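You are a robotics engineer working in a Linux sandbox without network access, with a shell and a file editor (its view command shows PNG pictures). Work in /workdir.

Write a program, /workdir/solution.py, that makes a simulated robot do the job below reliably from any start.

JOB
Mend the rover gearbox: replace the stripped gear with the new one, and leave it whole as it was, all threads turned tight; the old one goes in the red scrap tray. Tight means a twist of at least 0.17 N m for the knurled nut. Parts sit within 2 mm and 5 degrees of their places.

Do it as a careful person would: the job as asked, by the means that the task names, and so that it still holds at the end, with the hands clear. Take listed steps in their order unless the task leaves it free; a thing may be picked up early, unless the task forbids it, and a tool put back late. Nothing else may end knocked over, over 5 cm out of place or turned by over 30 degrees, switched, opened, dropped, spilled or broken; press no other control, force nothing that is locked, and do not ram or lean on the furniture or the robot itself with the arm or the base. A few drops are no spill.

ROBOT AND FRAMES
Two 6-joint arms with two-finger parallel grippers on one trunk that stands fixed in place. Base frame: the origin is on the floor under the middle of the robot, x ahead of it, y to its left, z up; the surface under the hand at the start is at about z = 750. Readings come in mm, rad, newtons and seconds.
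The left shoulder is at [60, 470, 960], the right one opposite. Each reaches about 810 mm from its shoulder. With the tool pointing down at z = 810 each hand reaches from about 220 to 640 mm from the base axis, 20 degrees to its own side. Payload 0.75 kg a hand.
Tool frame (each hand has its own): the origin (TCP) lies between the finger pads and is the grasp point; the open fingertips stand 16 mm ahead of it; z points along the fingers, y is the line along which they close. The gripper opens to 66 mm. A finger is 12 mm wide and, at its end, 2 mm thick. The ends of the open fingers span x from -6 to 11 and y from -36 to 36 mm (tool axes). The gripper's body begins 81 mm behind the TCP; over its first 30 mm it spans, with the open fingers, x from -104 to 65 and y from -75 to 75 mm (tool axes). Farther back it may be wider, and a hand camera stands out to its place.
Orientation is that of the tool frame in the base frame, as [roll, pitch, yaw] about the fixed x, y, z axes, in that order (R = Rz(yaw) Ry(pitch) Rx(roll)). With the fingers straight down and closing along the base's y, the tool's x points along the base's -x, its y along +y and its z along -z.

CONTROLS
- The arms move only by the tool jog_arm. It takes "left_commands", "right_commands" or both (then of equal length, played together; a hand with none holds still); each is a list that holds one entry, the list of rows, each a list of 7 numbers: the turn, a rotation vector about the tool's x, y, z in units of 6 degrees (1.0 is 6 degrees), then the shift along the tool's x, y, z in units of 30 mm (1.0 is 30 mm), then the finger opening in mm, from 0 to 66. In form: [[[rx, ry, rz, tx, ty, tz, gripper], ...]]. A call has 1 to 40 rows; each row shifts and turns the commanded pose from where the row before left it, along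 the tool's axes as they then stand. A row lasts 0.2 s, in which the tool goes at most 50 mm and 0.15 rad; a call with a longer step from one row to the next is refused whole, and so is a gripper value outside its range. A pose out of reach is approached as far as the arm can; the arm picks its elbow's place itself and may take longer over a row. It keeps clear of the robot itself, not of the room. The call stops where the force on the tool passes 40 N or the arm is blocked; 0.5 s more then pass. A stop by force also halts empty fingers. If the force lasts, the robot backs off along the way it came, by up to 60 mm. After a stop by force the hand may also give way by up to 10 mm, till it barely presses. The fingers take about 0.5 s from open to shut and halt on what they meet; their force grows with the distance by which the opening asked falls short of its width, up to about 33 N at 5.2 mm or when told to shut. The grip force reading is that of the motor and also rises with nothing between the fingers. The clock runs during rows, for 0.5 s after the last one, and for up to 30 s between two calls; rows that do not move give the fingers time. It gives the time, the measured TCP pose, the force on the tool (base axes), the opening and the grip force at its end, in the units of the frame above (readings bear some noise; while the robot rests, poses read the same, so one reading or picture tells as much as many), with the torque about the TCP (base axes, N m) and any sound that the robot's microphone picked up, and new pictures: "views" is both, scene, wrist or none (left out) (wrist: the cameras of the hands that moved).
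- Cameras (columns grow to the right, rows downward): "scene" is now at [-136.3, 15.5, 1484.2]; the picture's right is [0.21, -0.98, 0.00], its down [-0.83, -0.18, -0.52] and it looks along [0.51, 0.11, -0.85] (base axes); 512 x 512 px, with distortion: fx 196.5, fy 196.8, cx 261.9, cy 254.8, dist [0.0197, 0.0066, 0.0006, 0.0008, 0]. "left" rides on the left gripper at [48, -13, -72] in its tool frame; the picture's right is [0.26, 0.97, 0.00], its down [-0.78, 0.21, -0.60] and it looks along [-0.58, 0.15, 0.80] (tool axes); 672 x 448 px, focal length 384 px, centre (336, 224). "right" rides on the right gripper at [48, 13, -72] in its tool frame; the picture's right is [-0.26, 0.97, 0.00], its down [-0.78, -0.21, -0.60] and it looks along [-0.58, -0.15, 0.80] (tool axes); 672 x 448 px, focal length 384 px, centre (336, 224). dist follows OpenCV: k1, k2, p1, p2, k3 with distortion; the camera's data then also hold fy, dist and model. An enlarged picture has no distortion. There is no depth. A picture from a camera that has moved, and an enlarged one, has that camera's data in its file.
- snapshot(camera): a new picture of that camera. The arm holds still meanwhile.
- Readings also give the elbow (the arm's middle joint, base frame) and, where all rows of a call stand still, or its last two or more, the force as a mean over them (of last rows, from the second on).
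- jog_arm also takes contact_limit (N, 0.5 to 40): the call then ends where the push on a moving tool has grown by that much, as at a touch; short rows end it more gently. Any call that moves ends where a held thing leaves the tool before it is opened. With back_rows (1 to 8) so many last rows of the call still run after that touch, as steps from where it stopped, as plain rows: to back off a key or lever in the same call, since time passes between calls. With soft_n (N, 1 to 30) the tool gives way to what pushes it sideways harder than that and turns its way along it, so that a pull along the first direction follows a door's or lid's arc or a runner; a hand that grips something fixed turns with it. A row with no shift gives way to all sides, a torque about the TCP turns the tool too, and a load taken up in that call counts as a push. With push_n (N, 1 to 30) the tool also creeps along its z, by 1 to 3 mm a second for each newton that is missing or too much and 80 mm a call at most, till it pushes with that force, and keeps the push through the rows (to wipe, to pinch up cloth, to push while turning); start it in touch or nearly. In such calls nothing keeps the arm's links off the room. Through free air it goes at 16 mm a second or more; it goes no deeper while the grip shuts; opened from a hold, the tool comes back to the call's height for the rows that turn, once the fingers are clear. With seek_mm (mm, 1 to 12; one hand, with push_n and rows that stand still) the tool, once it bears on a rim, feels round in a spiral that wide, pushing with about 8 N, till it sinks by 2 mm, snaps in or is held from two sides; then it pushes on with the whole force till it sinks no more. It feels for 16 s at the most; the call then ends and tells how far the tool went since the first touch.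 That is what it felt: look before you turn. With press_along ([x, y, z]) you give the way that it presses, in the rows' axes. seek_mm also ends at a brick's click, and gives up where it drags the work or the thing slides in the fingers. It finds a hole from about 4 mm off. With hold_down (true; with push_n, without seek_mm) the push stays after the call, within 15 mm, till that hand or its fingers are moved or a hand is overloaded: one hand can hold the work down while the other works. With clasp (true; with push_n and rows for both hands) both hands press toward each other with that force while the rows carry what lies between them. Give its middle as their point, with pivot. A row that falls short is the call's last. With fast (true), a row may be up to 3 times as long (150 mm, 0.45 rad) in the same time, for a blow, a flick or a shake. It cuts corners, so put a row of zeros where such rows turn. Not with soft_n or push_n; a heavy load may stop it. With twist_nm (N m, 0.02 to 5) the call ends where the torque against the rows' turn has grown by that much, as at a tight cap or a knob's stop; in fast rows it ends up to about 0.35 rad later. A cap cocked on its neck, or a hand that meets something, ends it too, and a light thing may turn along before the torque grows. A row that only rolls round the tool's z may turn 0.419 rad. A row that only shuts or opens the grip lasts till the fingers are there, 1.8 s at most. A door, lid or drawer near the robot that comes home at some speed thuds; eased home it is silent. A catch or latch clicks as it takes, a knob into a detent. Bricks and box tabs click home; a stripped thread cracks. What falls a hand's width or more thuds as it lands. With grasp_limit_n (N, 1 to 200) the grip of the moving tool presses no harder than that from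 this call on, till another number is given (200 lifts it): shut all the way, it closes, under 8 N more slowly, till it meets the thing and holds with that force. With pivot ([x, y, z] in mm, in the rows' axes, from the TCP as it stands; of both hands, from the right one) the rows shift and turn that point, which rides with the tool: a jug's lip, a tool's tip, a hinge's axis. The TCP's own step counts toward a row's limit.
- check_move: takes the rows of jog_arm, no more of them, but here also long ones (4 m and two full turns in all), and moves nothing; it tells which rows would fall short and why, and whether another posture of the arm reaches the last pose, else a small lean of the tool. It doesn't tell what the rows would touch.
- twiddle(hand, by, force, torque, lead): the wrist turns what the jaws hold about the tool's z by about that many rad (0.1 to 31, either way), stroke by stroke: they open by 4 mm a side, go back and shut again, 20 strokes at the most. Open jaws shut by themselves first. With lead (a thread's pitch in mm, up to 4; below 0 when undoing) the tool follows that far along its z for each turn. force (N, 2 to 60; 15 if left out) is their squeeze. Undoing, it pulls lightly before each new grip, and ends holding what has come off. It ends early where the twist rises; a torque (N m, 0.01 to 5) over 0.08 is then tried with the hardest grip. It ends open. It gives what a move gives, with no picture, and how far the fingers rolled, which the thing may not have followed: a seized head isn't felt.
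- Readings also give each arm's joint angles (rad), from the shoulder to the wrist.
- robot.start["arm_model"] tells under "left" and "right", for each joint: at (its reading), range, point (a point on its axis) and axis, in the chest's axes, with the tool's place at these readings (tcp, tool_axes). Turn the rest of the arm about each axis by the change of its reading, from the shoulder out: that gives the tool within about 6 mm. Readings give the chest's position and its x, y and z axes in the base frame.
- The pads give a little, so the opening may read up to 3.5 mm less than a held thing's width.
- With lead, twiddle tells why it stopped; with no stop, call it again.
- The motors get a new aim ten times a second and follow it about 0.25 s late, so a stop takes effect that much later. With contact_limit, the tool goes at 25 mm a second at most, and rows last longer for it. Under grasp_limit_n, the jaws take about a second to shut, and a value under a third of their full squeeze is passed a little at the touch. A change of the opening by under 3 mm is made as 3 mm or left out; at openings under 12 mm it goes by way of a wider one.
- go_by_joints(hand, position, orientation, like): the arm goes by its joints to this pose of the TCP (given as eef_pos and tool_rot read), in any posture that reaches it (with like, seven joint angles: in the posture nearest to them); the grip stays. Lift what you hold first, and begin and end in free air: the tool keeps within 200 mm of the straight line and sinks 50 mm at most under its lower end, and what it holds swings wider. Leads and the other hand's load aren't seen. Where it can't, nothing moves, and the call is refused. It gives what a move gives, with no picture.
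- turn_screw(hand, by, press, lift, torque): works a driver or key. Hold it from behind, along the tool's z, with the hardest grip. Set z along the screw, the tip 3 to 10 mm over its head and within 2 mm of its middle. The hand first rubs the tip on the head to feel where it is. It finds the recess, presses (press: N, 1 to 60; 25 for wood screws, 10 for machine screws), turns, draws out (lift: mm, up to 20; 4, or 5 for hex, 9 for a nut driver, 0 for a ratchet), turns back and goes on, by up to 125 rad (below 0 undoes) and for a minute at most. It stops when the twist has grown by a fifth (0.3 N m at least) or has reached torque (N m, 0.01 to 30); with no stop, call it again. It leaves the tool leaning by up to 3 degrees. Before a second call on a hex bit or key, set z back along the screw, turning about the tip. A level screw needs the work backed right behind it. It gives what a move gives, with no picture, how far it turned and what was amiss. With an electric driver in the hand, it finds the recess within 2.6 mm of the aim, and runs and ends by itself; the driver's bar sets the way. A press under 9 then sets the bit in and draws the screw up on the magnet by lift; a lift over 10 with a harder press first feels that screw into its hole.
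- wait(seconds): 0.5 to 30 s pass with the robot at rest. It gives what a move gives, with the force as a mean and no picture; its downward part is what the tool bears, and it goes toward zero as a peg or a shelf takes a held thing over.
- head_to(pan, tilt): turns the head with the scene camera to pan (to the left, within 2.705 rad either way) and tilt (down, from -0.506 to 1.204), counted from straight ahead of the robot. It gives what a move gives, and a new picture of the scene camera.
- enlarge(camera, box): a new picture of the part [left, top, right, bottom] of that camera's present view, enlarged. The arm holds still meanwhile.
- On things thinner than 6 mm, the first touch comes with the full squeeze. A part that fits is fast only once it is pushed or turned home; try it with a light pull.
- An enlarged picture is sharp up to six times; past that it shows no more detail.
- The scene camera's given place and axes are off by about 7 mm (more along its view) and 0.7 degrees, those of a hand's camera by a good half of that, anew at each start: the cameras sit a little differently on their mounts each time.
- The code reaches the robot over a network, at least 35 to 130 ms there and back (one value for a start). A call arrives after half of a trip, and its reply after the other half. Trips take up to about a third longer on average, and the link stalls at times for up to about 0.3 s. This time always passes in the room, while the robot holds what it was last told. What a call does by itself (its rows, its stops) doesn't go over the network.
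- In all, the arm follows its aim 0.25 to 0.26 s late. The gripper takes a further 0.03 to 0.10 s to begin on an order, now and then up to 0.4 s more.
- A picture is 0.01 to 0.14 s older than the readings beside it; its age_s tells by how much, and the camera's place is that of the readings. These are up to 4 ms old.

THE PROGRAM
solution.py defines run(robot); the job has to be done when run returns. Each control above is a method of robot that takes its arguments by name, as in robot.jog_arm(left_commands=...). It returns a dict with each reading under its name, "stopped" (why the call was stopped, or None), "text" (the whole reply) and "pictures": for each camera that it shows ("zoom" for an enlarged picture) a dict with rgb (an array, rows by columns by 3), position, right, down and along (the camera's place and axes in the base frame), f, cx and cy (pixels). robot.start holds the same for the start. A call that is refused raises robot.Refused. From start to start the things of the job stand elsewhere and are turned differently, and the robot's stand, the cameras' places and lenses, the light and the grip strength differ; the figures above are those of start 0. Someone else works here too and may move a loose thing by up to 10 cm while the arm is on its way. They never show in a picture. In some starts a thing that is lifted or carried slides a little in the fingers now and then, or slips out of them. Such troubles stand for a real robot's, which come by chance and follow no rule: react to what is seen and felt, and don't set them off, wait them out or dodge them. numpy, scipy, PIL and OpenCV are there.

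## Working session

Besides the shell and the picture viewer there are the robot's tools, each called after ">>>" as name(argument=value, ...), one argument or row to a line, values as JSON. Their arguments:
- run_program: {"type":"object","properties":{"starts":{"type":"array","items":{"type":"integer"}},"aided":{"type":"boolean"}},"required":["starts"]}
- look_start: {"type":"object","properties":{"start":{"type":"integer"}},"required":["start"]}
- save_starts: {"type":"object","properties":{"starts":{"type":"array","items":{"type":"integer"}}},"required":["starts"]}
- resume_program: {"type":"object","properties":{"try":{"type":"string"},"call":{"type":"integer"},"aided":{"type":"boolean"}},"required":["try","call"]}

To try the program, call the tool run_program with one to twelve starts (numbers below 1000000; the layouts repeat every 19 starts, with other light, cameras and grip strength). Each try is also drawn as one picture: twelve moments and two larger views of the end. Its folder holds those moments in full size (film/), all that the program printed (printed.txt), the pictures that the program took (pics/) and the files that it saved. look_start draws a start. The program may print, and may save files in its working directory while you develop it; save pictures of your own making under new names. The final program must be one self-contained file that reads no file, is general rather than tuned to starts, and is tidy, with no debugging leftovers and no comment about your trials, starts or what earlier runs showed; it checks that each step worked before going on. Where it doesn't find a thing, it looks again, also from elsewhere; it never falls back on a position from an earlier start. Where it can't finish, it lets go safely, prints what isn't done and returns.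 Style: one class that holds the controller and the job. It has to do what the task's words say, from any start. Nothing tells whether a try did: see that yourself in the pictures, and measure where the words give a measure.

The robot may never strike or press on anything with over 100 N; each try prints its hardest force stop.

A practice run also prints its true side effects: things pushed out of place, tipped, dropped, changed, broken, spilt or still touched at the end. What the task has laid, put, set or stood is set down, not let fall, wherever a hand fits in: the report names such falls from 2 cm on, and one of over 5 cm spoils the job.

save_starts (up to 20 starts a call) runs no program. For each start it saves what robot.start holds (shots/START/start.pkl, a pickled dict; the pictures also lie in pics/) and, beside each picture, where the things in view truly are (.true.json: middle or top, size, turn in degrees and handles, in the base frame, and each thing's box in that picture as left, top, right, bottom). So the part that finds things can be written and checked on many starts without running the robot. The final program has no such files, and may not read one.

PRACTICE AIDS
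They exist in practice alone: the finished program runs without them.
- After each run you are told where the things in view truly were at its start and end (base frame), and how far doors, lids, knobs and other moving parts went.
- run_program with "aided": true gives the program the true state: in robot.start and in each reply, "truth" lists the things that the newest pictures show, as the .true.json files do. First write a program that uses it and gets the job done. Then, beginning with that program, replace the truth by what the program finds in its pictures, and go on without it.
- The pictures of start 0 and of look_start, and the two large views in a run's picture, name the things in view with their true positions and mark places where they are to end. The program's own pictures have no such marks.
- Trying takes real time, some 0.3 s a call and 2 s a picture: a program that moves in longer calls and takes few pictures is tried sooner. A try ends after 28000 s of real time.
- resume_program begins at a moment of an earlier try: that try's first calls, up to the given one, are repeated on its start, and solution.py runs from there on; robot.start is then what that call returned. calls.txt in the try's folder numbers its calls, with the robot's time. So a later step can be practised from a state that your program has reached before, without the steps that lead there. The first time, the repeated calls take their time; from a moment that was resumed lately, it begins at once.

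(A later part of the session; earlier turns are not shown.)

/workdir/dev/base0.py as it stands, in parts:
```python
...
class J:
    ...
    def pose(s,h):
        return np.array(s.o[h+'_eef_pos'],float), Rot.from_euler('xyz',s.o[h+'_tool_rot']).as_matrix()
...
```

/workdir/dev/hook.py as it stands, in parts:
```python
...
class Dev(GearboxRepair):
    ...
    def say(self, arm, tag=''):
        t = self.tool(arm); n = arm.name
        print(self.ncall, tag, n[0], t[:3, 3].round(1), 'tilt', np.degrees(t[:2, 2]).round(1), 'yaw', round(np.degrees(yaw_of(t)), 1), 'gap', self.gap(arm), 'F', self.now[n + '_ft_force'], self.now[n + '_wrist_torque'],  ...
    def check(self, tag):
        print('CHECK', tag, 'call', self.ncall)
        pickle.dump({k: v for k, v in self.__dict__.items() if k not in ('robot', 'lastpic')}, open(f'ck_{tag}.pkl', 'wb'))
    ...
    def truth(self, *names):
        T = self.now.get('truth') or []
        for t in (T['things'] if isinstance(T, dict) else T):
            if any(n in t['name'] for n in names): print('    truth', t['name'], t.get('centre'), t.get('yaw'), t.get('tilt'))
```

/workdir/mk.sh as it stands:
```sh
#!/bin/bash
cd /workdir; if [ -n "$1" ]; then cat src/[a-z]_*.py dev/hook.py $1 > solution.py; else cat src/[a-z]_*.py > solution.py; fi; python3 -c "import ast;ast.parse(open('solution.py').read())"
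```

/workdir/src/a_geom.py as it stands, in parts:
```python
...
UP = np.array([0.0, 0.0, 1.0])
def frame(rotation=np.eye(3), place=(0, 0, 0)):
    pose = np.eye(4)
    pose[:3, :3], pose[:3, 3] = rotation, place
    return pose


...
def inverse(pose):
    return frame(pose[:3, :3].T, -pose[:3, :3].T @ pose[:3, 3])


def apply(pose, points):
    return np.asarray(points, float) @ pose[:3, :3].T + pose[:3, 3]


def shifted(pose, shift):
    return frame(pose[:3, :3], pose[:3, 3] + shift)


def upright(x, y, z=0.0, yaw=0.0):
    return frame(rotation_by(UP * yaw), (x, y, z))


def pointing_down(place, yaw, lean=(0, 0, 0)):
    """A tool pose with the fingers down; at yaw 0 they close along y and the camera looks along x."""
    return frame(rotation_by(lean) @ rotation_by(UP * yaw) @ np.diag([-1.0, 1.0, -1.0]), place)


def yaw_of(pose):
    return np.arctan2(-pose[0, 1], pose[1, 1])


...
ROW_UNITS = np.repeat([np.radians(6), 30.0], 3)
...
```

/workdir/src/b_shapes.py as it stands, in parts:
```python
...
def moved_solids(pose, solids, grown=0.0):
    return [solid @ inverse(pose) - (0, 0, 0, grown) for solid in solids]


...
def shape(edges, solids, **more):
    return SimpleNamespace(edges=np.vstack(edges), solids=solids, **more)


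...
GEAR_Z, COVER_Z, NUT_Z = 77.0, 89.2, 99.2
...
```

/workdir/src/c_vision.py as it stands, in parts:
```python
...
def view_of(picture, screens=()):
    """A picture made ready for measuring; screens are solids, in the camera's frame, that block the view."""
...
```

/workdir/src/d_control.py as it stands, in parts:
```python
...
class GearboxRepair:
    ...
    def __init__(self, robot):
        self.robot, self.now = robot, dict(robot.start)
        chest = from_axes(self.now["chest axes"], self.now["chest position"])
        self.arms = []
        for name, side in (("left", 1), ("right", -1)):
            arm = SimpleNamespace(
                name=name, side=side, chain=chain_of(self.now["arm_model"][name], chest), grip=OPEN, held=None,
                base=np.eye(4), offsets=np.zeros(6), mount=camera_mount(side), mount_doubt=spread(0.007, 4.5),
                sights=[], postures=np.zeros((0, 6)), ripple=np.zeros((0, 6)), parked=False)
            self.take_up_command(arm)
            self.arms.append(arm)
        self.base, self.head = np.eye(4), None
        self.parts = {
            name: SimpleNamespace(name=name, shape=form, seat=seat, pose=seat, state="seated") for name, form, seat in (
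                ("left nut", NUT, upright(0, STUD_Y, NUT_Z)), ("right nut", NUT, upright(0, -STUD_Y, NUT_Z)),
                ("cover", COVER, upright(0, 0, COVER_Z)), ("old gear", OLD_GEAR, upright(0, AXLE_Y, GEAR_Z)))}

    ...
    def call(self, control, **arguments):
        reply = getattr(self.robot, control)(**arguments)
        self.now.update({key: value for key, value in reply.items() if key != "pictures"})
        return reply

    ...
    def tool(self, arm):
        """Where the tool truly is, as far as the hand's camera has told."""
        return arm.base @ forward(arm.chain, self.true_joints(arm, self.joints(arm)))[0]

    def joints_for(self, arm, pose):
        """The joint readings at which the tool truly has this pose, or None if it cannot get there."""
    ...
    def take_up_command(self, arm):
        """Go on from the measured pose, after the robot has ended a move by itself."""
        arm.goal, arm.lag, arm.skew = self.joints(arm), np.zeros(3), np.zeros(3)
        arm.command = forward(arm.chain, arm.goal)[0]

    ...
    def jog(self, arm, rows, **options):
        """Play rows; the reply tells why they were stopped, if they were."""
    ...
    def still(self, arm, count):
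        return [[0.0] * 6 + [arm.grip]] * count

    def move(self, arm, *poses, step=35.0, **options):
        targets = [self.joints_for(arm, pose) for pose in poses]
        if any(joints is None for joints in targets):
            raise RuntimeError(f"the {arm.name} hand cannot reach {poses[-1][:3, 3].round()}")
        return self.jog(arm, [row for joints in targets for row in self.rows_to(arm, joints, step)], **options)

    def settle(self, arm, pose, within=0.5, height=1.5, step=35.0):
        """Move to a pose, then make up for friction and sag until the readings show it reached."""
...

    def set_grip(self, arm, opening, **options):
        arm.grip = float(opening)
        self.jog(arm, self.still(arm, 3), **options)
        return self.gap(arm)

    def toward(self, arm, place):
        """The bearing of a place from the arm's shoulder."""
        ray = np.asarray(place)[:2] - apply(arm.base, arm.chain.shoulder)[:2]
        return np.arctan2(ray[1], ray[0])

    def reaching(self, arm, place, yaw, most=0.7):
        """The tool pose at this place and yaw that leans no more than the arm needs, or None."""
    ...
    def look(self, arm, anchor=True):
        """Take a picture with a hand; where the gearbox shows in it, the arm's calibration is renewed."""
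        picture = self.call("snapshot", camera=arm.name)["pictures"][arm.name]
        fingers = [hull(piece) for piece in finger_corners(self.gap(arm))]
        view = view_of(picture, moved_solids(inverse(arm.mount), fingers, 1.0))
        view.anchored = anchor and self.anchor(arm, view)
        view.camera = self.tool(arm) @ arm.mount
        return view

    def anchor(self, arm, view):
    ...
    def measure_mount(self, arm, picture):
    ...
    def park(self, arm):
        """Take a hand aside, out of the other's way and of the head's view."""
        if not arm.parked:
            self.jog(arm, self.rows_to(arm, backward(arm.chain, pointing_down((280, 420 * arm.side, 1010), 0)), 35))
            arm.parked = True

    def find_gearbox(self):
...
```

View /workdir/pics/m.png

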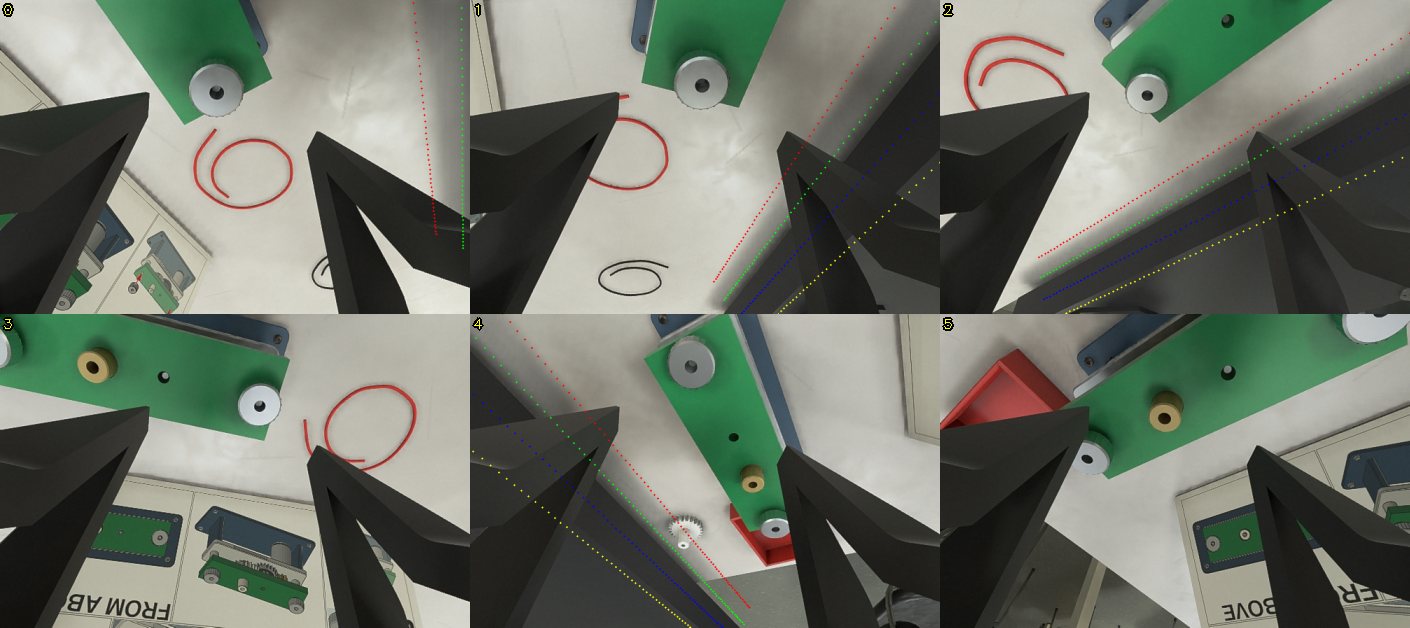

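View /workdir/runs/011_start3/film.png

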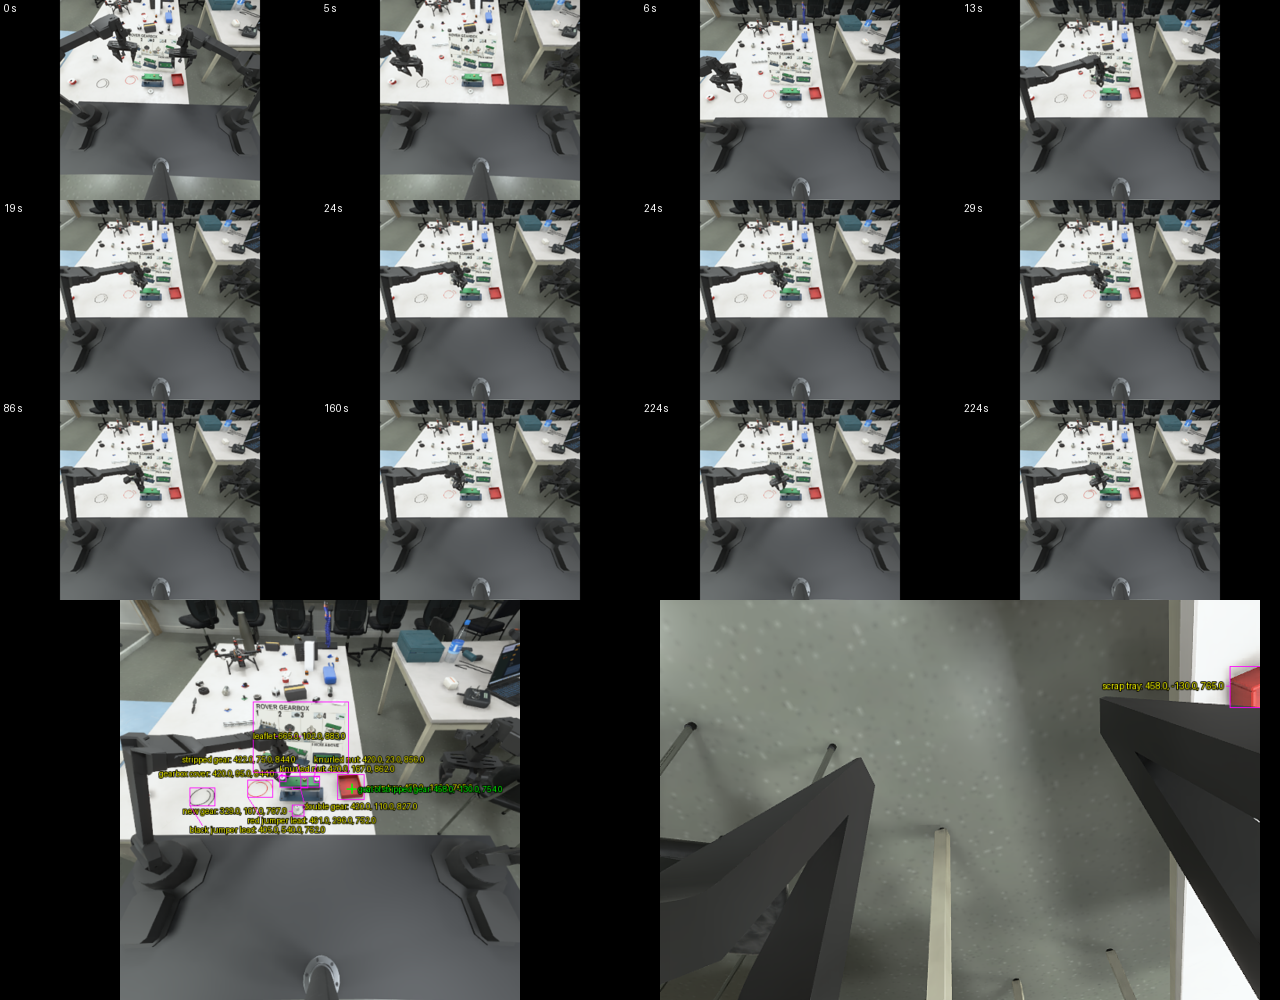

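```bash
cd /workdir && python3 - <<'EOF'
s=open('src/d_control.py').read()
s=s.replace('''        view = view_of(picture, moved_solids(inverse(arm.mount), fingers, 1.0))
        view.anchored = anchor and self.anchor(arm, view)
''','''        view = view_of(picture, moved_solids(inverse(arm.mount), fingers, 1.0))
        load = moved_solids(inverse(arm.mount) @ arm.held.in_hand, arm.held.shape.solids, 2.0) if arm.held else []
        view.anchored = anchor and self.anchor(arm, SimpleNamespace(**{**vars(view), "screens": view.screens + load}))
''')
s=s.replace('''    def set_grip(''','''    def roll_rows(self, arm, roll):
        """Rows that turn the wrist alone until it stands at this angle about the tool's z."""
        sense = np.sign(arm.chain.axes[5] @ arm.chain.tool[:3, 2])
        turn = roll - sense * arm.goal[5]
        count = int(abs(turn) / 0.41) + 1
        arm.goal, arm.command = np.r_[arm.goal[:5], sense * roll], arm.command @ upright(0, 0, 0, turn)
        return [[0.0, 0.0, float(turn / count / ROW_UNITS[2]), 0.0, 0.0, 0.0, arm.grip]] * count

    def grip_rows(self, arm, opening, count):
        arm.grip = float(opening)
        return self.still(arm, count)

    def set_grip(''')
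s=s.replace('''        arm.grip = float(opening)
        self.jog(arm, self.still(arm, 3), **options)
''','''        self.jog(arm, self.grip_rows(arm, opening, 2), **options)
''')
open('src/d_control.py','w').write(s)
EOF
cat > dev/e2.py <<'EOF'
def hold_pose(place, yaw, lean, pad=(0, 0, 10)):
    return pointing_down(place, yaw, lean * np.array([np.sin(yaw), -np.cos(yaw), 0])) @ frame(place=-np.array(pad))
def least_lean(j, a, place, yaw, pad=(0, 0, 10), up=12):
    for lean in np.arange(0, .6, .01):
        if j.joints_for(a, hold_pose(np.add(place, (0, 0, up)), yaw, lean, pad)) is not None: return lean
    return 9
def calib(j, a):
    s = a.side
    for p, yaw in (((-80, 40 * s, 200), -.3 * s), ((-10, 90 * s, 200), -1.4 * s)):
        j.move(a, j.reaching(a, p, yaw)); j.look(a)
def carry(j, a, pose, z=175):
    t = j.tool(a); up = j.reaching(a, (*t[:2, 3], z), yaw_of(t)); to = j.reaching(a, (*pose[:2, 3], z), yaw_of(pose))
    j.move(a, up, to, shifted(pose, UP * 25))
def put(j, a, place, yaw):
    part = a.held; tool = upright(*place, yaw - yaw_of(inverse(part.in_hand))) @ inverse(part.in_hand)
    carry(j, a, tool); j.look(a); j.say(a, 'above')
    j.move(a, shifted(tool, -UP * 7), step=12); j.say(a, 'down'); print('   expected z', tool[2, 3].round(1))
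    part.pose = j.tool(a) @ part.in_hand; part.state = 'table'; a.held = None
    j.set_grip(a, min(66, part.shape.width + 20)); j.move(a, shifted(tool, UP * 40)); j.look(a); j.truth(part.name.split()[-1])
def unscrew(j, name, spot, force):
    nut = j.parts[name]; p = apply(nut.seat, (0, 0, 8.5))
    leans = [least_lean(j, a, p, j.toward(a, p)) for a in j.arms]; a = j.arms[int(np.argmin(leans))]; lean = min(leans)
    print(name, a.name, 'lean', np.degrees(leans).round(1))
    for b in j.arms:
        if b is not a: j.park(b)
    if not a.sights: calib(j, a)
    yaw = j.toward(a, p); pose = hold_pose(p + UP * 20 * lean, yaw, lean); a.grip = 40.
    carry(j, a, j.reaching(a, pose[:3, 3] + UP * 15, yaw)); j.look(a)
    j.settle(a, shifted(pose, UP * 3), .8); j.look(a); j.settle(a, pose, .6, 1); j.say(a, 'at')
    a.grip = 35.; j.jog(a, j.roll_rows(a, 2.85)); nut.state = 'loose'
    for k in range(14):
        j.jog(a, j.grip_rows(a, 0 if k == 0 else force, 2) + j.roll_rows(a, -2.85)); j.say(a, f'stroke {k}')
        if k >= 7:
            j.look(a, False); j.truth('nut')
            j.set_grip(a, 0); z0 = j.tool(a)[2, 3]; c = a.command.copy(); dz = (c[:3, :3].T @ UP * 9 / 30).tolist()
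            j.jog(a, [[0, 0, 0, *dz, 0.]] * 2); j.say(a, '  pull')
            if j.tool(a)[2, 3] - z0 > 5 and k > 7: a.command = shifted(c, UP * 18); break
            j.jog(a, [[0, 0, 0, *(-np.array(dz)).tolist(), 0.]] * 2)
        if k == 6:
            j.jog(a, j.grip_rows(a, 35, 1) + j.roll_rows(a, 0)); j.settle(a, shifted(pose, UP * 7), .8, 1); j.say(a, 'raised'); j.jog(a, j.roll_rows(a, 2.85))
        else: j.jog(a, j.grip_rows(a, 35, 1) + j.roll_rows(a, 2.85))
    c = a.command; dz = (c[:3, :3].T @ UP * 9 / 30).tolist(); j.jog(a, [[0, 0, 0, *dz, 0.]]); j.take_up_command(a); j.say(a, 'off')
    j.jog(a, j.roll_rows(a, 0)); nut.in_hand = inverse(hold_pose((0, 0, 8.5), 0, lean)); a.held = nut; nut.state = 'held'
    j.look(a); j.truth('nut')
    put(j, a, spot[a.name], j.toward(a, spot[a.name]))
    j.move(a, j.reaching(a, (*spot[a.name][:2], 120), j.toward(a, spot[a.name]))); j.look(a)
    j.move(a, j.reaching(a, (*spot[a.name][:2], 180), j.toward(a, spot[a.name])))
def run(robot):
    j = Dev(robot); L, R = j.arms; n = int(os.getcwd().split('start')[1]) % 19
    for a in j.arms: j.measure_mount(a, robot.start['pictures'][a.name]); j.park(a)
    j.find_gearbox()
    for a in j.arms: a.base = j.base.copy()
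    try:
        unscrew(j, 'left nut', {'left': (-60, 330, 0)}, 22.5); j.check('nut1')
        unscrew(j, 'right nut', {'left': (10, 330, 0), 'right': (-90, -100 if n == 17 else -60, 0)}, 0 if n == 2 else 22.5); j.check('nut2')
        j.park(R); a = L; cover = j.parts['cover']; p = (0, 0, COVER_Z + 7.5); pad = (3.5, 0, 10)
        lean = least_lean(j, a, p, -np.pi / 2, pad, 30); print('cover lean', lean); pose = hold_pose(p, -np.pi / 2, lean, pad); a.grip = 66.
        carry(j, a, shifted(pose, UP * 5)); j.look(a); j.settle(a, shifted(pose, UP * 2), 1); j.look(a); j.settle(a, pose, .8, 1); j.set_grip(a, 0); j.say(a, 'cover')
        cover.in_hand = inverse(j.tool(a)) @ cover.pose; j.look(a); cover.state = 'held'; a.held = cover
        for z in (15, 30): j.move(a, shifted(pose, UP * z), step=8); j.say(a, 'lift')
        j.look(a); j.truth('cover', 'gear')
        put(j, a, (-85, 220, 0), -np.pi / 2); j.move(a, j.reaching(a, (-85, 240, 130), -np.pi / 2)); j.look(a); j.check('cover')
        for p, yaw in (((-70, 60, 190), -.3), ((0, 90, 170), -1.5), ((0, 20, 160), -1.5), ((-30, -20, 160), -.7), ((-60, 0, 150), 0), ((-10, 72, 150), -.7)):
            j.move(a, j.reaching(a, p, yaw)); j.look(a)
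        j.check('open')
    except Exception: traceback.print_exc()
EOF
./mk.sh dev/e2.py
```

```text
(no output)
```

>>> run_program(
  starts=[3,2,7,17],
  aided=true,
)

```text
start 3: the program ran to its end; ended at 291 s after 200 calls; force stops 0; side effects: none; picture: runs/012_start3/film.png
truly, at the start (base frame, mm): double gear middle [420.0, 110.0, 827.0], turned -90.0 degrees; new gear middle [329.0, 107.0, 767.0], turned -88.0 degrees; gearbox cover middle [420.0, 95.0, 844.0], turned -90.0 degrees; knurled nut middle [420.0, 167.0, 856.0], turned -90.0 degrees; knurled nut middle [420.0, 23.0, 856.0], turned -90.0 degrees; stripped gear middle [422.0, 75.0, 844.0], turned -90.0 degrees; red scrap tray top [458.0, -130.0, 754.0], turned -173.0 degrees; scrap tray middle [458.0, -130.0, 765.0], turned -173.0 degrees; red jumper lead middle [461.0, 296.0, 752.0]; leaflet middle [665.0, 102.0, 883.0], turned -93.0 degrees; black jumper lead middle [405.0, 540.0, 752.0]
truly, at the end (base frame, mm): double gear middle [420.0, 110.0, 827.0], turned -90.0 degrees; new gear middle [329.0, 107.0, 767.0], turned -88.0 degrees; gearbox cover middle [341.0, 307.0, 755.0], turned -90.0 degrees; knurled nut middle [537.0, 185.0, 757.0], turned 68.0 degrees; knurled nut middle [439.0, 417.0, 757.0], turned -174.0 degrees; stripped gear middle [422.0, 75.0, 844.0], turned -91.0 degrees; red scrap tray top [458.0, -130.0, 754.0], turned -173.0 degrees; red jumper lead middle [461.0, 296.0, 752.0]; leaflet middle [665.0, 102.0, 883.0], turned -93.0 degrees; scrap tray middle [458.0, -130.0, 765.0], turned -173.0 degrees; black jumper lead middle [405.0, 540.0, 752.0]
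-1.6] maha 7.7
    truth knurled nut [420.0, 167.0, 862.0] 94.0 0
    truth knurled nut [419.0, 24.0, 885.0] 138.0 1
151 sight l 0 0.0 [0. 0. 0.] [0. 0. 0.] maha 0.0
151 above l [ 12.3 322.8  47.9] tilt [ 1.  -2.1] yaw -5.8 gap 23.2 F [0.3, -0.5, 1.7] [0.03, 0.02, 0.04] lag [0. 0. 0.] t 246.8
152 down l [ 12.8 321.8  15.1] tilt [ 1.  -2.3] yaw -6.0 gap 23.2 F [0.4, 0.7, 1.5] [0.02, 0.01, 0.05] lag [0. 0. 0.] t 248.2
   expected z 18.5
155 sight l 0 0.0 [0. 0. 0.] [0. 0. 0.] maha 0.0
    truth knurled nut [420.0, 167.0, 862.0] 94.0 0
    truth knurled nut [439.0, 417.0, 757.0] -174.0 0
157 sight l 0 0.0 [0. 0. 0.] [0. 0. 0.] maha 0.0
CHECK nut2 call 158
cover lean 0.0
160 sight l 56 0.5 [ 0.25  0.12 -0.14] [-0.8 -0.  -1.3] maha 1.7
167 sight l 61 0.54 [0.15 0.09 0.05] [-0.2 -0.1 -0.3] maha 1.1
176 cover l [ -0.2  -3.9 107.7] tilt [ 0.1 -0.1] yaw -90.0 gap 51.0 F [3.6, -3.4, 1.2] [-0.05, -0.01, 0.05] lag [-2.7 -0.3  3.3] t 268.1
177 sight l 55 0.52 [0.09 0.08 0.09] [ 0.1  0.3 -0.3] maha 0.7
178 lift l [ -0.9  -2.9 117.5] tilt [-0.1  0. ] yaw -90.0 gap 51.0 F [4.0, -3.9, -5.1] [0.01, -0.08, 0.22] lag [-2.7 -0.3  3.3] t 269.3
179 lift l [ -1.2  -2.1 131.1] tilt [-0.2  0.3] yaw -89.9 gap 51.0 F [3.2, -3.3, -4.1] [-0.11, -0.09, 0.07] lag [-2.7 -0.3  3.3] t 270.3
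180 sight l 0 0.0 [0. 0. 0.] [0. 0. 0.] maha 0.0
    truth double gear [420.0, 110.0, 827.0] -90.0 0
    truth new gear [329.0, 107.0, 767.0] -88.0 0
    truth gearbox cover [419.0, 96.0, 868.0] -90.0 1
    truth stripped gear [422.0, 76.0, 845.0] -90.0 2
182 sight l 18 0.98 [-0.25 -0.3   0.54] [3.2 0.5 0.9] maha 2.8
182 above l [-84.7 208.   53.6] tilt [ 1.2 -1.6] yaw -90.5 gap 51.0 F [0.5, -0.5, -0.4] [-0.01, 0.02, -0.02] lag [-2.7 -0.3  3.3] t 273.5
183 down l [-84.  206.5  21.6] tilt [ 1.2 -1.7] yaw -90.4 gap 51.0 F [0.7, -0.7, 1.0] [0.06, 0.06, 0.02] lag [-2.7 -0.3  3.3] t 274.8
   expected z 18.5
186 sight l 29 0.98 [-0.2  -0.25  0.53] [3.1 0.7 0.7] maha 2.8
    truth gearbox cover [341.0, 307.0, 755.0] -90.0 0
188 sight l 76 0.7 [-0.27 -0.29  0.58] [2.5 0.8 3.1] maha 4.5
CHECK cover call 188
190 sight l 73 0.58 [ 0.02 -0.02 -0.13] [ 0.3  0.3 -0.7] maha 1.6
192 sight l 96 0.57 [-0.02 -0.07  0.07] [-0.7 -0.3  0.4] maha 2.0
194 sight l 52 0.42 [ 0.15 -0.04 -0.16] [-0.6  0.3 -0.1] maha 3.3
196 sight l 57 0.45 [ 0.21  0.03 -0.2 ] [-0.8  0.  -0.6] maha 2.5
198 sight l 71 0.59 [ 0.1  -0.04 -0.18] [ 0.3 -0.  -0.5] maha 2.2
200 sight l 58 0.68 [0.07 0.   0.04] [-0.   0.6  0.3] maha 1.2
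CHECK open call 200

start 2: the program ran to its end; ended at 148 s after 100 calls; force stops 0; side effects: none; picture: runs/012_start2/film.png
truly, at the start (base frame, mm): double gear middle [470.0, 60.0, 827.0], turned -90.0 degrees; new gear middle [385.0, 124.0, 767.0], turned -119.0 degrees; gearbox cover middle [470.0, 45.0, 844.0], turned -90.0 degrees; knurled nut middle [470.0, 117.0, 856.0], turned -90.0 degrees; knurled nut middle [470.0, -27.0, 856.0], turned -90.0 degrees; stripped gear middle [472.0, 25.0, 844.0], turned -90.0 degrees; red scrap tray top [410.0, -140.0, 754.0], turned -122.0 degrees; scrap tray middle [410.0, -140.0, 765.0], turned -122.0 degrees; red jumper lead middle [511.0, 247.0, 752.0]; leaflet middle [671.0, -16.0, 883.0], turned -92.0 degrees
truly, at the end (base frame, mm): double gear middle [470.0, 60.0, 827.0], turned -90.0 degrees; new gear middle [385.0, 124.0, 767.0], turned -119.0 degrees; gearbox cover middle [470.0, 45.0, 844.0], turned -90.0 degrees; knurled nut middle [556.0, 183.0, 763.0], turned -12.0 degrees; knurled nut middle [470.0, -27.0, 856.0], turned -90.0 degrees; stripped gear middle [472.0, 25.0, 844.0], turned -90.0 degrees; red scrap tray top [410.0, -140.0, 754.0], turned -122.0 degrees; scrap tray middle [410.0, -140.0, 765.0], turned -122.0 degrees; leaflet middle [671.0, -16.0, 883.0], turned -92.0 degrees; black jumper lead middle [455.0, 490.0, 752.0]; red jumper lead middle [511.0, 247.0, 752.0]
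[0.02, 0.02, -0.04] lag [-1.  -3.7  7.1] t 114.4
    truth knurled nut [470.0, 117.0, 862.0] 16.0 0
    truth knurled nut [470.0, -27.0, 856.0] -90.0 0
77   pull l [ -1.   72.1 133.9] tilt [-0.5  0.5] yaw 122.9 gap 23.2 F [0.3, 0.5, -3.1] [0.01, -0.05, 0.0] lag [-1.  -3.7  7.1] t 116.7
80 stroke 8 l [ -1.5  67.1 127.7] tilt [ 0.4 -0.4] yaw 121.7 gap 22.2 F [0.6, -1.1, -0.8] [0.0, 0.0, -0.02] lag [-1.  -3.7  7.1] t 125.5
    truth knurled nut [556.0, 183.0, 763.0] -12.0 90
    truth knurled nut [470.0, -27.0, 856.0] -90.0 0
83   pull l [ -3.1  68.4 138.4] tilt [-0.4  0.4] yaw 122.2 gap 0.0 F [0.0, 1.7, -1.4] [-0.04, -0.04, -0.07] lag [-1.  -3.7  7.1] t 127.7
84 off l [ -2.3  67.5 146.7] tilt [-0.5  0.4] yaw 122.3 gap 0.0 F [-1.6, -0.3, -0.8] [-0.03, -0.05, -0.07] lag [0. 0. 0.] t 128.5
86 sight l 87 0.57 [-0.02  0.04 -0.2 ] [ 0.1 -0.2 -0. ] maha 2.7
    truth knurled nut [556.0, 183.0, 763.0] -12.0 90
    truth knurled nut [470.0, -27.0, 856.0] -90.0 0
88 sight l 0 0.0 [0. 0. 0.] [0. 0. 0.] maha 0.0
88 above l [-53.4 323.7  54.4] tilt [ 1.8 -1.8] yaw -15.7 gap 0.0 F [0.8, -0.7, 1.9] [0.04, 0.03, -0.02] lag [0. 0. 0.] t 133.9
89 down l [-52.4 322.3  20.8] tilt [ 1.8 -1.8] yaw -15.6 gap 0.0 F [-0.1, 0.1, 2.7] [0.02, 0.04, 0.05] lag [0. 0. 0.] t 135.2
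   expected z 18.5
92 sight l 0 0.0 [0. 0. 0.] [0. 0. 0.] maha 0.0
    truth knurled nut [556.0, 183.0, 763.0] -12.0 90
    truth knurled nut [470.0, -27.0, 856.0] -90.0 0
94 sight l 0 0.0 [0. 0. 0.] [0. 0. 0.] maha 0.0
CHECK nut1 call 95
right nut right lean [13.8  1.1]
98 sight r 48 0.18 [ 0.34  3.69 -0.11] [-27.1   0.3  21.4] maha 5.8
100 sight r 191 0.57 [-1.26 -0.17 -1.25] [-10.8  -3.6 -12.8] maha 2.3
Traceback (most recent call last):
  File "solution.py", line 755, in run
    unscrew(j, 'right nut', {'left': (10, 330, 0), 'right': (-90, -100 if n == 17 else -60, 0)}, 0 if n == 2 else 22.5); j.check('nut2')
    ~~~~~~~^^^^^^^^^^^^^^^^^^^^^^^^^^^^^^^^^^^^^^^^^^^^^^^^^^^^^^^^^^^^^^^^^^^^^^^^^^^^^^^^^^^^^^^^^^^^^^^^^^^^^^^^^^^^
  File "solution.py", line 728, in unscrew
    carry(j, a, j.reaching(a, pose[:3, 3] + UP * 15, yaw)); j.look(a)
    ~~~~~^^^^^^^^^^^^^^^^^^^^^^^^^^^^^^^^^^^^^^^^^^^^^^^^^
  File "solution.py", line 713, in carry
    j.move(a, up, to, shifted(pose, UP * 25))
    ~~~~~~^^^^^^^^^^^^^^^^^^^^^^^^^^^^^^^^^^^
  File "solution.py", line 509, in move
    raise RuntimeError(f"the {arm.name} hand cannot reach {poses[-1][:3, 3].round()}")
RuntimeError: the right hand cannot reach [ -0. -72. 158.]

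start 7: the program ran to its end; ended at 119 s after 73 calls; force stops 0; side effects: none; picture: runs/012_start7/film.png
truly, at the start (base frame, mm): double gear middle [470.0, 110.0, 827.0], turned -90.0 degrees; new gear middle [346.0, 155.0, 767.0], turned -98.0 degrees; gearbox cover middle [470.0, 95.0, 844.0], turned -90.0 degrees; knurled nut middle [470.0, 167.0, 856.0], turned -90.0 degrees; knurled nut middle [470.0, 23.0, 856.0], turned -90.0 degrees; stripped gear middle [472.0, 75.0, 844.0], turned -90.0 degrees; red scrap tray top [395.0, -70.0, 754.0], turned 12.0 degrees; scrap tray middle [395.0, -70.0, 765.0], turned 12.0 degrees; red jumper lead middle [511.0, 297.0, 752.0]; leaflet middle [701.0, 57.0, 883.0], turned -95.0 degrees; black jumper lead middle [455.0, 540.0, 752.0]
truly, at the end (base frame, mm): double gear middle [470.0, 110.0, 827.0], turned -90.0 degrees; new gear middle [346.0, 155.0, 767.0], turned -98.0 degrees; gearbox cover middle [470.0, 95.0, 844.0], turned -90.0 degrees; knurled nut middle [413.0, 210.0, 757.0], turned 127.0 degrees; knurled nut middle [470.0, 23.0, 856.0], turned -90.0 degrees; stripped gear middle [472.0, 75.0, 844.0], turned -90.0 degrees; red scrap tray top [395.0, -70.0, 754.0], turned 12.0 degrees; black jumper lead middle [455.0, 540.0, 752.0]; red jumper lead middle [511.0, 297.0, 752.0]; insulating tape middle [800.0, 450.0, 759.0], turned -90.0 degrees; scrap tray middle [395.0, -70.0, 765.0], turned 12.0 degrees
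0.2, -1.1] [0.0, -0.01, -0.04] lag [ 4.  -0.1 10.6] t 88.4
52 stroke 7 l [  2.1  71.3 127.9] tilt [-0.1  0.3] yaw 121.7 gap 23.7 F [1.7, -1.2, -0.6] [0.05, 0.08, -0.02] lag [ 4.  -0.1 10.6] t 94.3
    truth knurled nut [470.0, 167.0, 863.0] -17.0 0
    truth knurled nut [470.0, 23.0, 856.0] -90.0 0
55   pull l [  1.2  72.1 141.3] tilt [-0.2  0.4] yaw 122.1 gap 23.2 F [0.5, -0.6, -2.0] [0.0, -0.02, -0.02] lag [ 4.  -0.1 10.6] t 96.7
58 stroke 8 l [  3.6  71.4 135.1] tilt [ 0.6 -0.2] yaw 121.8 gap 22.3 F [-0.2, 0.5, 0.0] [-0.03, -0.04, -0.06] lag [ 4.  -0.1 10.6] t 105.6
    truth knurled nut [419.0, 208.0, 765.0] -33.0 14
    truth knurled nut [470.0, 23.0, 856.0] -90.0 0
61   pull l [  1.6  72.6 142.8] tilt [-0.4  0.4] yaw 122.0 gap 0.0 F [-1.1, 0.7, -2.1] [-0.04, -0.03, 0.0] lag [ 4.  -0.1 10.6] t 108.0
62 off l [  1.2  72.8 149.9] tilt [-0.5  0.5] yaw 122.0 gap 0.0 F [0.0, -0.4, -2.2] [-0.02, -0.07, 0.0] lag [0. 0. 0.] t 108.7
64 sight l 80 0.48 [ 0.09  0.14 -0.1 ] [ 0.  -0.2 -0.7] maha 2.1
    truth knurled nut [413.0, 210.0, 757.0] 127.0 0
    truth knurled nut [470.0, 23.0, 856.0] -90.0 0
66 sight l 0 0.0 [0. 0. 0.] [0. 0. 0.] maha 0.0
66 above l [-52.2 327.3  55. ] tilt [ 1.7 -1.4] yaw -7.1 gap 0.0 F [0.2, 0.4, 1.5] [0.02, 0.06, 0.04] lag [0. 0. 0.] t 114.0
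67 down l [-50.4 325.6  22.8] tilt [ 2.  -1.6] yaw -7.2 gap 0.0 F [0.3, 0.0, -0.4] [0.02, 0.04, -0.01] lag [0. 0. 0.] t 115.2
   expected z 18.5
70 sight l 0 0.0 [0. 0. 0.] [0. 0. 0.] maha 0.0
    truth knurled nut [413.0, 210.0, 757.0] 127.0 0
    truth knurled nut [470.0, 23.0, 856.0] -90.0 0
72 sight l 0 0.0 [0. 0. 0.] [0. 0. 0.] maha 0.0
CHECK nut1 call 73
right nut left lean [ 4.6 14.3]
Traceback (most recent call last):
  File "solution.py", line 755, in run
    unscrew(j, 'right nut', {'left': (10, 330, 0), 'right': (-90, -100 if n == 17 else -60, 0)}, 0 if n == 2 else 22.5); j.check('nut2')
    ~~~~~~~^^^^^^^^^^^^^^^^^^^^^^^^^^^^^^^^^^^^^^^^^^^^^^^^^^^^^^^^^^^^^^^^^^^^^^^^^^^^^^^^^^^^^^^^^^^^^^^^^^^^^^^^^^^^
  File "solution.py", line 728, in unscrew
    carry(j, a, j.reaching(a, pose[:3, 3] + UP * 15, yaw)); j.look(a)
    ~~~~~^^^^^^^^^^^^^^^^^^^^^^^^^^^^^^^^^^^^^^^^^^^^^^^^^
  File "solution.py", line 713, in carry
    j.move(a, up, to, shifted(pose, UP * 25))
    ~~~~~~^^^^^^^^^^^^^^^^^^^^^^^^^^^^^^^^^^^
  File "solution.py", line 509, in move
    raise RuntimeError(f"the {arm.name} hand cannot reach {poses[-1][:3, 3].round()}")
RuntimeError: the left hand cannot reach [ -1. -71. 159.]

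start 17: the program ran to its end; ended at 302 s after 215 calls; force stops 1, the hardest at 45 N; side effects: none; picture: runs/012_start17/film.png
truly, at the start (base frame, mm): double gear middle [370.0, 10.0, 827.0], turned -90.0 degrees; new gear middle [231.0, 14.0, 767.0], turned 154.0 degrees; gearbox cover middle [370.0, -5.0, 844.0], turned -90.0 degrees; knurled nut middle [370.0, 67.0, 856.0], turned -90.0 degrees; knurled nut middle [370.0, -77.0, 856.0], turned -90.0 degrees; stripped gear middle [372.0, -25.0, 844.0], turned -90.0 degrees; red scrap tray top [361.0, -239.0, 754.0], turned -86.0 degrees; red jumper lead middle [411.0, 196.0, 752.0]; scrap tray middle [361.0, -239.0, 765.0], turned -86.0 degrees; leaflet middle [612.0, -30.0, 883.0], turned -91.0 degrees; black jumper lead middle [355.0, 440.0, 752.0]
truly, at the end (base frame, mm): double gear middle [370.0, 10.0, 827.0], turned -89.0 degrees; new gear middle [231.0, 14.0, 767.0], turned 154.0 degrees; gearbox cover middle [288.0, 213.0, 755.0], turned -91.0 degrees; knurled nut middle [290.0, 284.0, 767.0], turned -3.0 degrees; knurled nut middle [496.0, -21.0, 757.0], turned 86.0 degrees; stripped gear middle [372.0, -25.0, 844.0], turned -93.0 degrees; red scrap tray top [361.0, -239.0, 754.0], turned -86.0 degrees; red jumper lead middle [411.0, 196.0, 752.0]; leaflet middle [612.0, -30.0, 883.0], turned -91.0 degrees; scrap tray middle [361.0, -239.0, 765.0], turned -86.0 degrees; black jumper lead middle [355.0, 440.0, 752.0]
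p 0.0 F [0.6, 0.4, 0.0] [-0.03, 0.03, -0.06] lag [0. 0. 0.] t 240.2
150 down r [-81.  -90.9  28.6] tilt [1.3 1.6] yaw 59.8 gap 0.0 F [-0.1, 0.5, 1.0] [-0.03, 0.04, -0.01] lag [0. 0. 0.] t 241.6
   expected z 18.5
153 sight r 46 0.83 [-0.04  0.03  0.1 ] [-0.6 -0.  -0. ] maha 0.2
    truth knurled nut [370.0, 67.0, 862.0] -3.0 0
    truth knurled nut [496.0, -21.0, 757.0] 86.0 0
155 sight r 108 0.51 [-0.06  0.01 -0.05] [ 1.3 -0.4 -0.3] maha 2.1
CHECK nut2 call 156
cover lean 0.0
159 sight l 58 0.56 [ 0.07 -0.04  0.07] [ 0.9 -0.2  0.6] maha 0.3
175 sight l 51 0.47 [ 0.07 -0.03 -0.03] [-0.3 -0.9  0.7] maha 1.6
191 cover l [-1.1 -0.6 96.4] tilt [-0.3  0.3] yaw -90.7 gap 50.8 F [-0.2, 0.2, 0.4] [-0.04, -0.07, 0.05] lag [ -1.2   5.8 -12.4] t 278.4
192 sight l 40 0.39 [-0.07  0.06  0.17] [ 1.  -0.1 -1.1] maha 4.6
193 lift l [ -1.1  -0.5 100.9] tilt [-0.6  0.4] yaw -90.6 gap 50.8 F [3.1, -5.6, -10.7] [-0.33, 0.01, 0.11] lag [ -1.2   5.8 -12.4] t 279.6
194 lift l [ -2.    1.1 119.9] tilt [-0.9  0.9] yaw -90.6 gap 50.8 F [0.9, 0.1, -2.4] [-0.06, -0.02, 0.06] lag [ -1.2   5.8 -12.4] t 280.5
195 sight l 0 0.0 [0. 0. 0.] [0. 0. 0.] maha 0.0
    truth double gear [370.0, 10.0, 827.0] -89.0 0
    truth new gear [231.0, 14.0, 767.0] 154.0 0
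    truth gearbox cover [368.0, -2.0, 869.0] -90.0 1
    truth stripped gear [372.0, -25.0, 844.0] -93.0 0
197 sight l 10 0.99 [-0.02 -0.03 -0.09] [-0.4 -0.5  0.3] maha 0.1
197 above l [-82.3 216.9  35.1] tilt [ 0.4 -1.5] yaw -90.7 gap 50.8 F [0.4, -1.4, 0.4] [0.02, 0.01, 0.01] lag [ -1.2   5.8 -12.4] t 284.0
198 jog_arm STOPPED stopped in row 3 (left hand): the force on the tool passed its limit at 45 N (the readings are from after the stop); the commanded pose is now the measured one
198 down l [-82.1 217.1  16.1] tilt [ 0.1 -1.3] yaw -90.7 gap 50.8 F [0.4, 1.0, -0.7] [-0.04, 0.0, 0.02] lag [0. 0. 0.] t 285.6
   expected z 7.2
201 sight l 17 0.95 [-0.   -0.   -0.07] [-0.1 -0.3  0.2] maha 0.0
    truth gearbox cover [288.0, 213.0, 755.0] -91.0 0
203 sight l 56 0.65 [ 0.23  0.29 -0.1 ] [-0.8  1.9  1.8] maha 3.7
CHECK cover call 203
205 sight l 58 0.52 [-0.36  0.16 -0.08] [ 0.3 -0.8  0.2] maha 4.1
207 sight l 76 0.45 [ 0.16 -0.11 -0.17] [-0.2 -0.2 -0.3] maha 2.7
209 sight l 66 0.54 [-0.    0.03 -0.01] [-0.4 -0.5 -0.7] maha 1.2
211 sight l 39 0.33 [-0.03  0.1  -0.04] [-0.2 -0.7  0.5] maha 1.2
213 sight l 56 0.49 [ 0.06  0.24 -0.08] [0.2 0.7 0.2] maha 2.8
215 sight l 35 0.5 [-0.16 -0.01 -0.11] [-0.2 -0.6  1. ] maha 2.4
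CHECK open call 215
```

```bash
cd /workdir/runs; cut -c1-170 012_start2/printed.txt
```

```text
left nut left lean [ 0.  32.1]
7 sight l 69 0.28 [ 1.44  1.4  -0.28] [-17.    3.8   0.3] maha 1.2
9 sight l 198 0.53 [ 1.98  1.11 -0.07] [ -8.1  -1.7 -14.5] maha 0.7
11 sight l 104 0.5 [-0.32 -0.01  0.01] [ 0.2 -0.9  0.4] maha 2.3
27 sight l 89 0.51 [-0.06  0.04 -0.17] [ 0.2 -1.1 -0.7] maha 2.6
42 at l [  0.9  72.2 116. ] tilt [-0.2 -0.6] yaw -41.6 gap 40.0 F [3.1, -2.8, 2.4] [-0.01, 0.07, -0.06] lag [-1.9  1.7 -1.1] t 40.1
44 stroke 0 l [  0.3  72.4 116.6] tilt [-0.1 -0.3] yaw 122.7 gap 23.2 F [-1.5, 0.9, 3.4] [-0.01, -0.15, -0.03] lag [-1.9  1.7 -1.1] t 46.3
46 stroke 1 l [ -0.2  72.3 116.2] tilt [-0.2 -0.3] yaw 122.6 gap 24.0 F [-0.9, 0.4, 0.1] [-0.02, -0.14, -0.07] lag [-1.9  1.7 -1.1] t 54.0
48 stroke 2 l [  0.6  73.  116.8] tilt [-0.2 -0.3] yaw 122.6 gap 24.0 F [1.0, -0.2, 0.4] [0.07, -0.03, -0.07] lag [-1.9  1.7 -1.1] t 62.0
50 stroke 3 l [  0.2  73.4 116.3] tilt [-0.3 -0.3] yaw 122.5 gap 23.8 F [-1.4, 1.1, 4.5] [-0.02, -0.04, -0.07] lag [-1.9  1.7 -1.1] t 69.8
52 stroke 4 l [  0.1  73.3 116.3] tilt [-0.3 -0.3] yaw 122.9 gap 23.8 F [0.3, 0.9, 1.4] [0.09, 0.0, -0.12] lag [-1.9  1.7 -1.1] t 78.0
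54 stroke 5 l [  0.4  72.4 116.2] tilt [-0.1 -0.3] yaw 122.3 gap 23.8 F [1.4, 0.2, 0.1] [0.05, -0.09, -0.07] lag [-1.9  1.7 -1.1] t 86.1
56 stroke 6 l [  0.9  72.8 116.8] tilt [-0.1 -0.4] yaw 122.6 gap 23.8 F [1.0, -0.3, 3.9] [-0.02, -0.03, -0.04] lag [-1.9  1.7 -1.1] t 94.2
72 raised l [  1.3  69.6 127.8] tilt [ 0.3 -0.3] yaw -41.7 gap 34.8 F [0.2, 0.5, 0.6] [0.04, 0.01, -0.01] lag [-1.  -3.7  7.1] t 108.4
74 stroke 7 l [  0.7  71.4 127.6] tilt [-0.  -0.1] yaw 122.4 gap 23.8 F [-2.4, 3.0, 0.3] [0.02, 0.02, -0.04] lag [-1.  -3.7  7.1] t 114.4
    truth knurled nut [470.0, 117.0, 862.0] 16.0 0
    truth knurled nut [470.0, -27.0, 856.0] -90.0 0
77   pull l [ -1.   72.1 133.9] tilt [-0.5  0.5] yaw 122.9 gap 23.2 F [0.3, 0.5, -3.1] [0.01, -0.05, 0.0] lag [-1.  -3.7  7.1] t 116.7
80 stroke 8 l [ -1.5  67.1 127.7] tilt [ 0.4 -0.4] yaw 121.7 gap 22.2 F [0.6, -1.1, -0.8] [0.0, 0.0, -0.02] lag [-1.  -3.7  7.1] t 125.5
    truth knurled nut [556.0, 183.0, 763.0] -12.0 90
    truth knurled nut [470.0, -27.0, 856.0] -90.0 0
83   pull l [ -3.1  68.4 138.4] tilt [-0.4  0.4] yaw 122.2 gap 0.0 F [0.0, 1.7, -1.4] [-0.04, -0.04, -0.07] lag [-1.  -3.7  7.1] t 127.7
84 off l [ -2.3  67.5 146.7] tilt [-0.5  0.4] yaw 122.3 gap 0.0 F [-1.6, -0.3, -0.8] [-0.03, -0.05, -0.07] lag [0. 0. 0.] t 128.5
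86 sight l 87 0.57 [-0.02  0.04 -0.2 ] [ 0.1 -0.2 -0. ] maha 2.7
    truth knurled nut [556.0, 183.0, 763.0] -12.0 90
    truth knurled nut [470.0, -27.0, 856.0] -90.0 0
88 sight l 0 0.0 [0. 0. 0.] [0. 0. 0.] maha 0.0
88 above l [-53.4 323.7  54.4] tilt [ 1.8 -1.8] yaw -15.7 gap 0.0 F [0.8, -0.7, 1.9] [0.04, 0.03, -0.02] lag [0. 0. 0.] t 133.9
89 down l [-52.4 322.3  20.8] tilt [ 1.8 -1.8] yaw -15.6 gap 0.0 F [-0.1, 0.1, 2.7] [0.02, 0.04, 0.05] lag [0. 0. 0.] t 135.2
   expected z 18.5
92 sight l 0 0.0 [0. 0. 0.] [0. 0. 0.] maha 0.0
    truth knurled nut [556.0, 183.0, 763.0] -12.0 90
    truth knurled nut [470.0, -27.0, 856.0] -90.0 0
94 sight l 0 0.0 [0. 0. 0.] [0. 0. 0.] maha 0.0
CHECK nut1 call 95
right nut right lean [13.8  1.1]
98 sight r 48 0.18 [ 0.34  3.69 -0.11] [-27.1   0.3  21.4] maha 5.8
100 sight r 191 0.57 [-1.26 -0.17 -1.25] [-10.8  -3.6 -12.8] maha 2.3
Traceback (most recent call last):
  File "solution.py", line 755, in run
    unscrew(j, 'right nut', {'left': (10, 330, 0), 'right': (-90, -100 if n == 17 else -60, 0)}, 0 if n == 2 else 22.5); j.check('nut2')
    ~~~~~~~^^^^^^^^^^^^^^^^^^^^^^^^^^^^^^^^^^^^^^^^^^^^^^^^^^^^^^^^^^^^^^^^^^^^^^^^^^^^^^^^^^^^^^^^^^^^^^^^^^^^^^^^^^^^
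  File "solution.py", line 728, in unscrew
    carry(j, a, j.reaching(a, pose[:3, 3] + UP * 15, yaw)); j.look(a)
    ~~~~~^^^^^^^^^^^^^^^^^^^^^^^^^^^^^^^^^^^^^^^^^^^^^^^^^
  File "solution.py", line 713, in carry
    j.move(a, up, to, shifted(pose, UP * 25))
    ~~~~~~^^^^^^^^^^^^^^^^^^^^^^^^^^^^^^^^^^^
  File "solution.py", line 509, in move
    raise RuntimeError(f"the {arm.name} hand cannot reach {poses[-1][:3, 3].round()}")
RuntimeError: the right hand cannot reach [ -0. -72. 158.]
```

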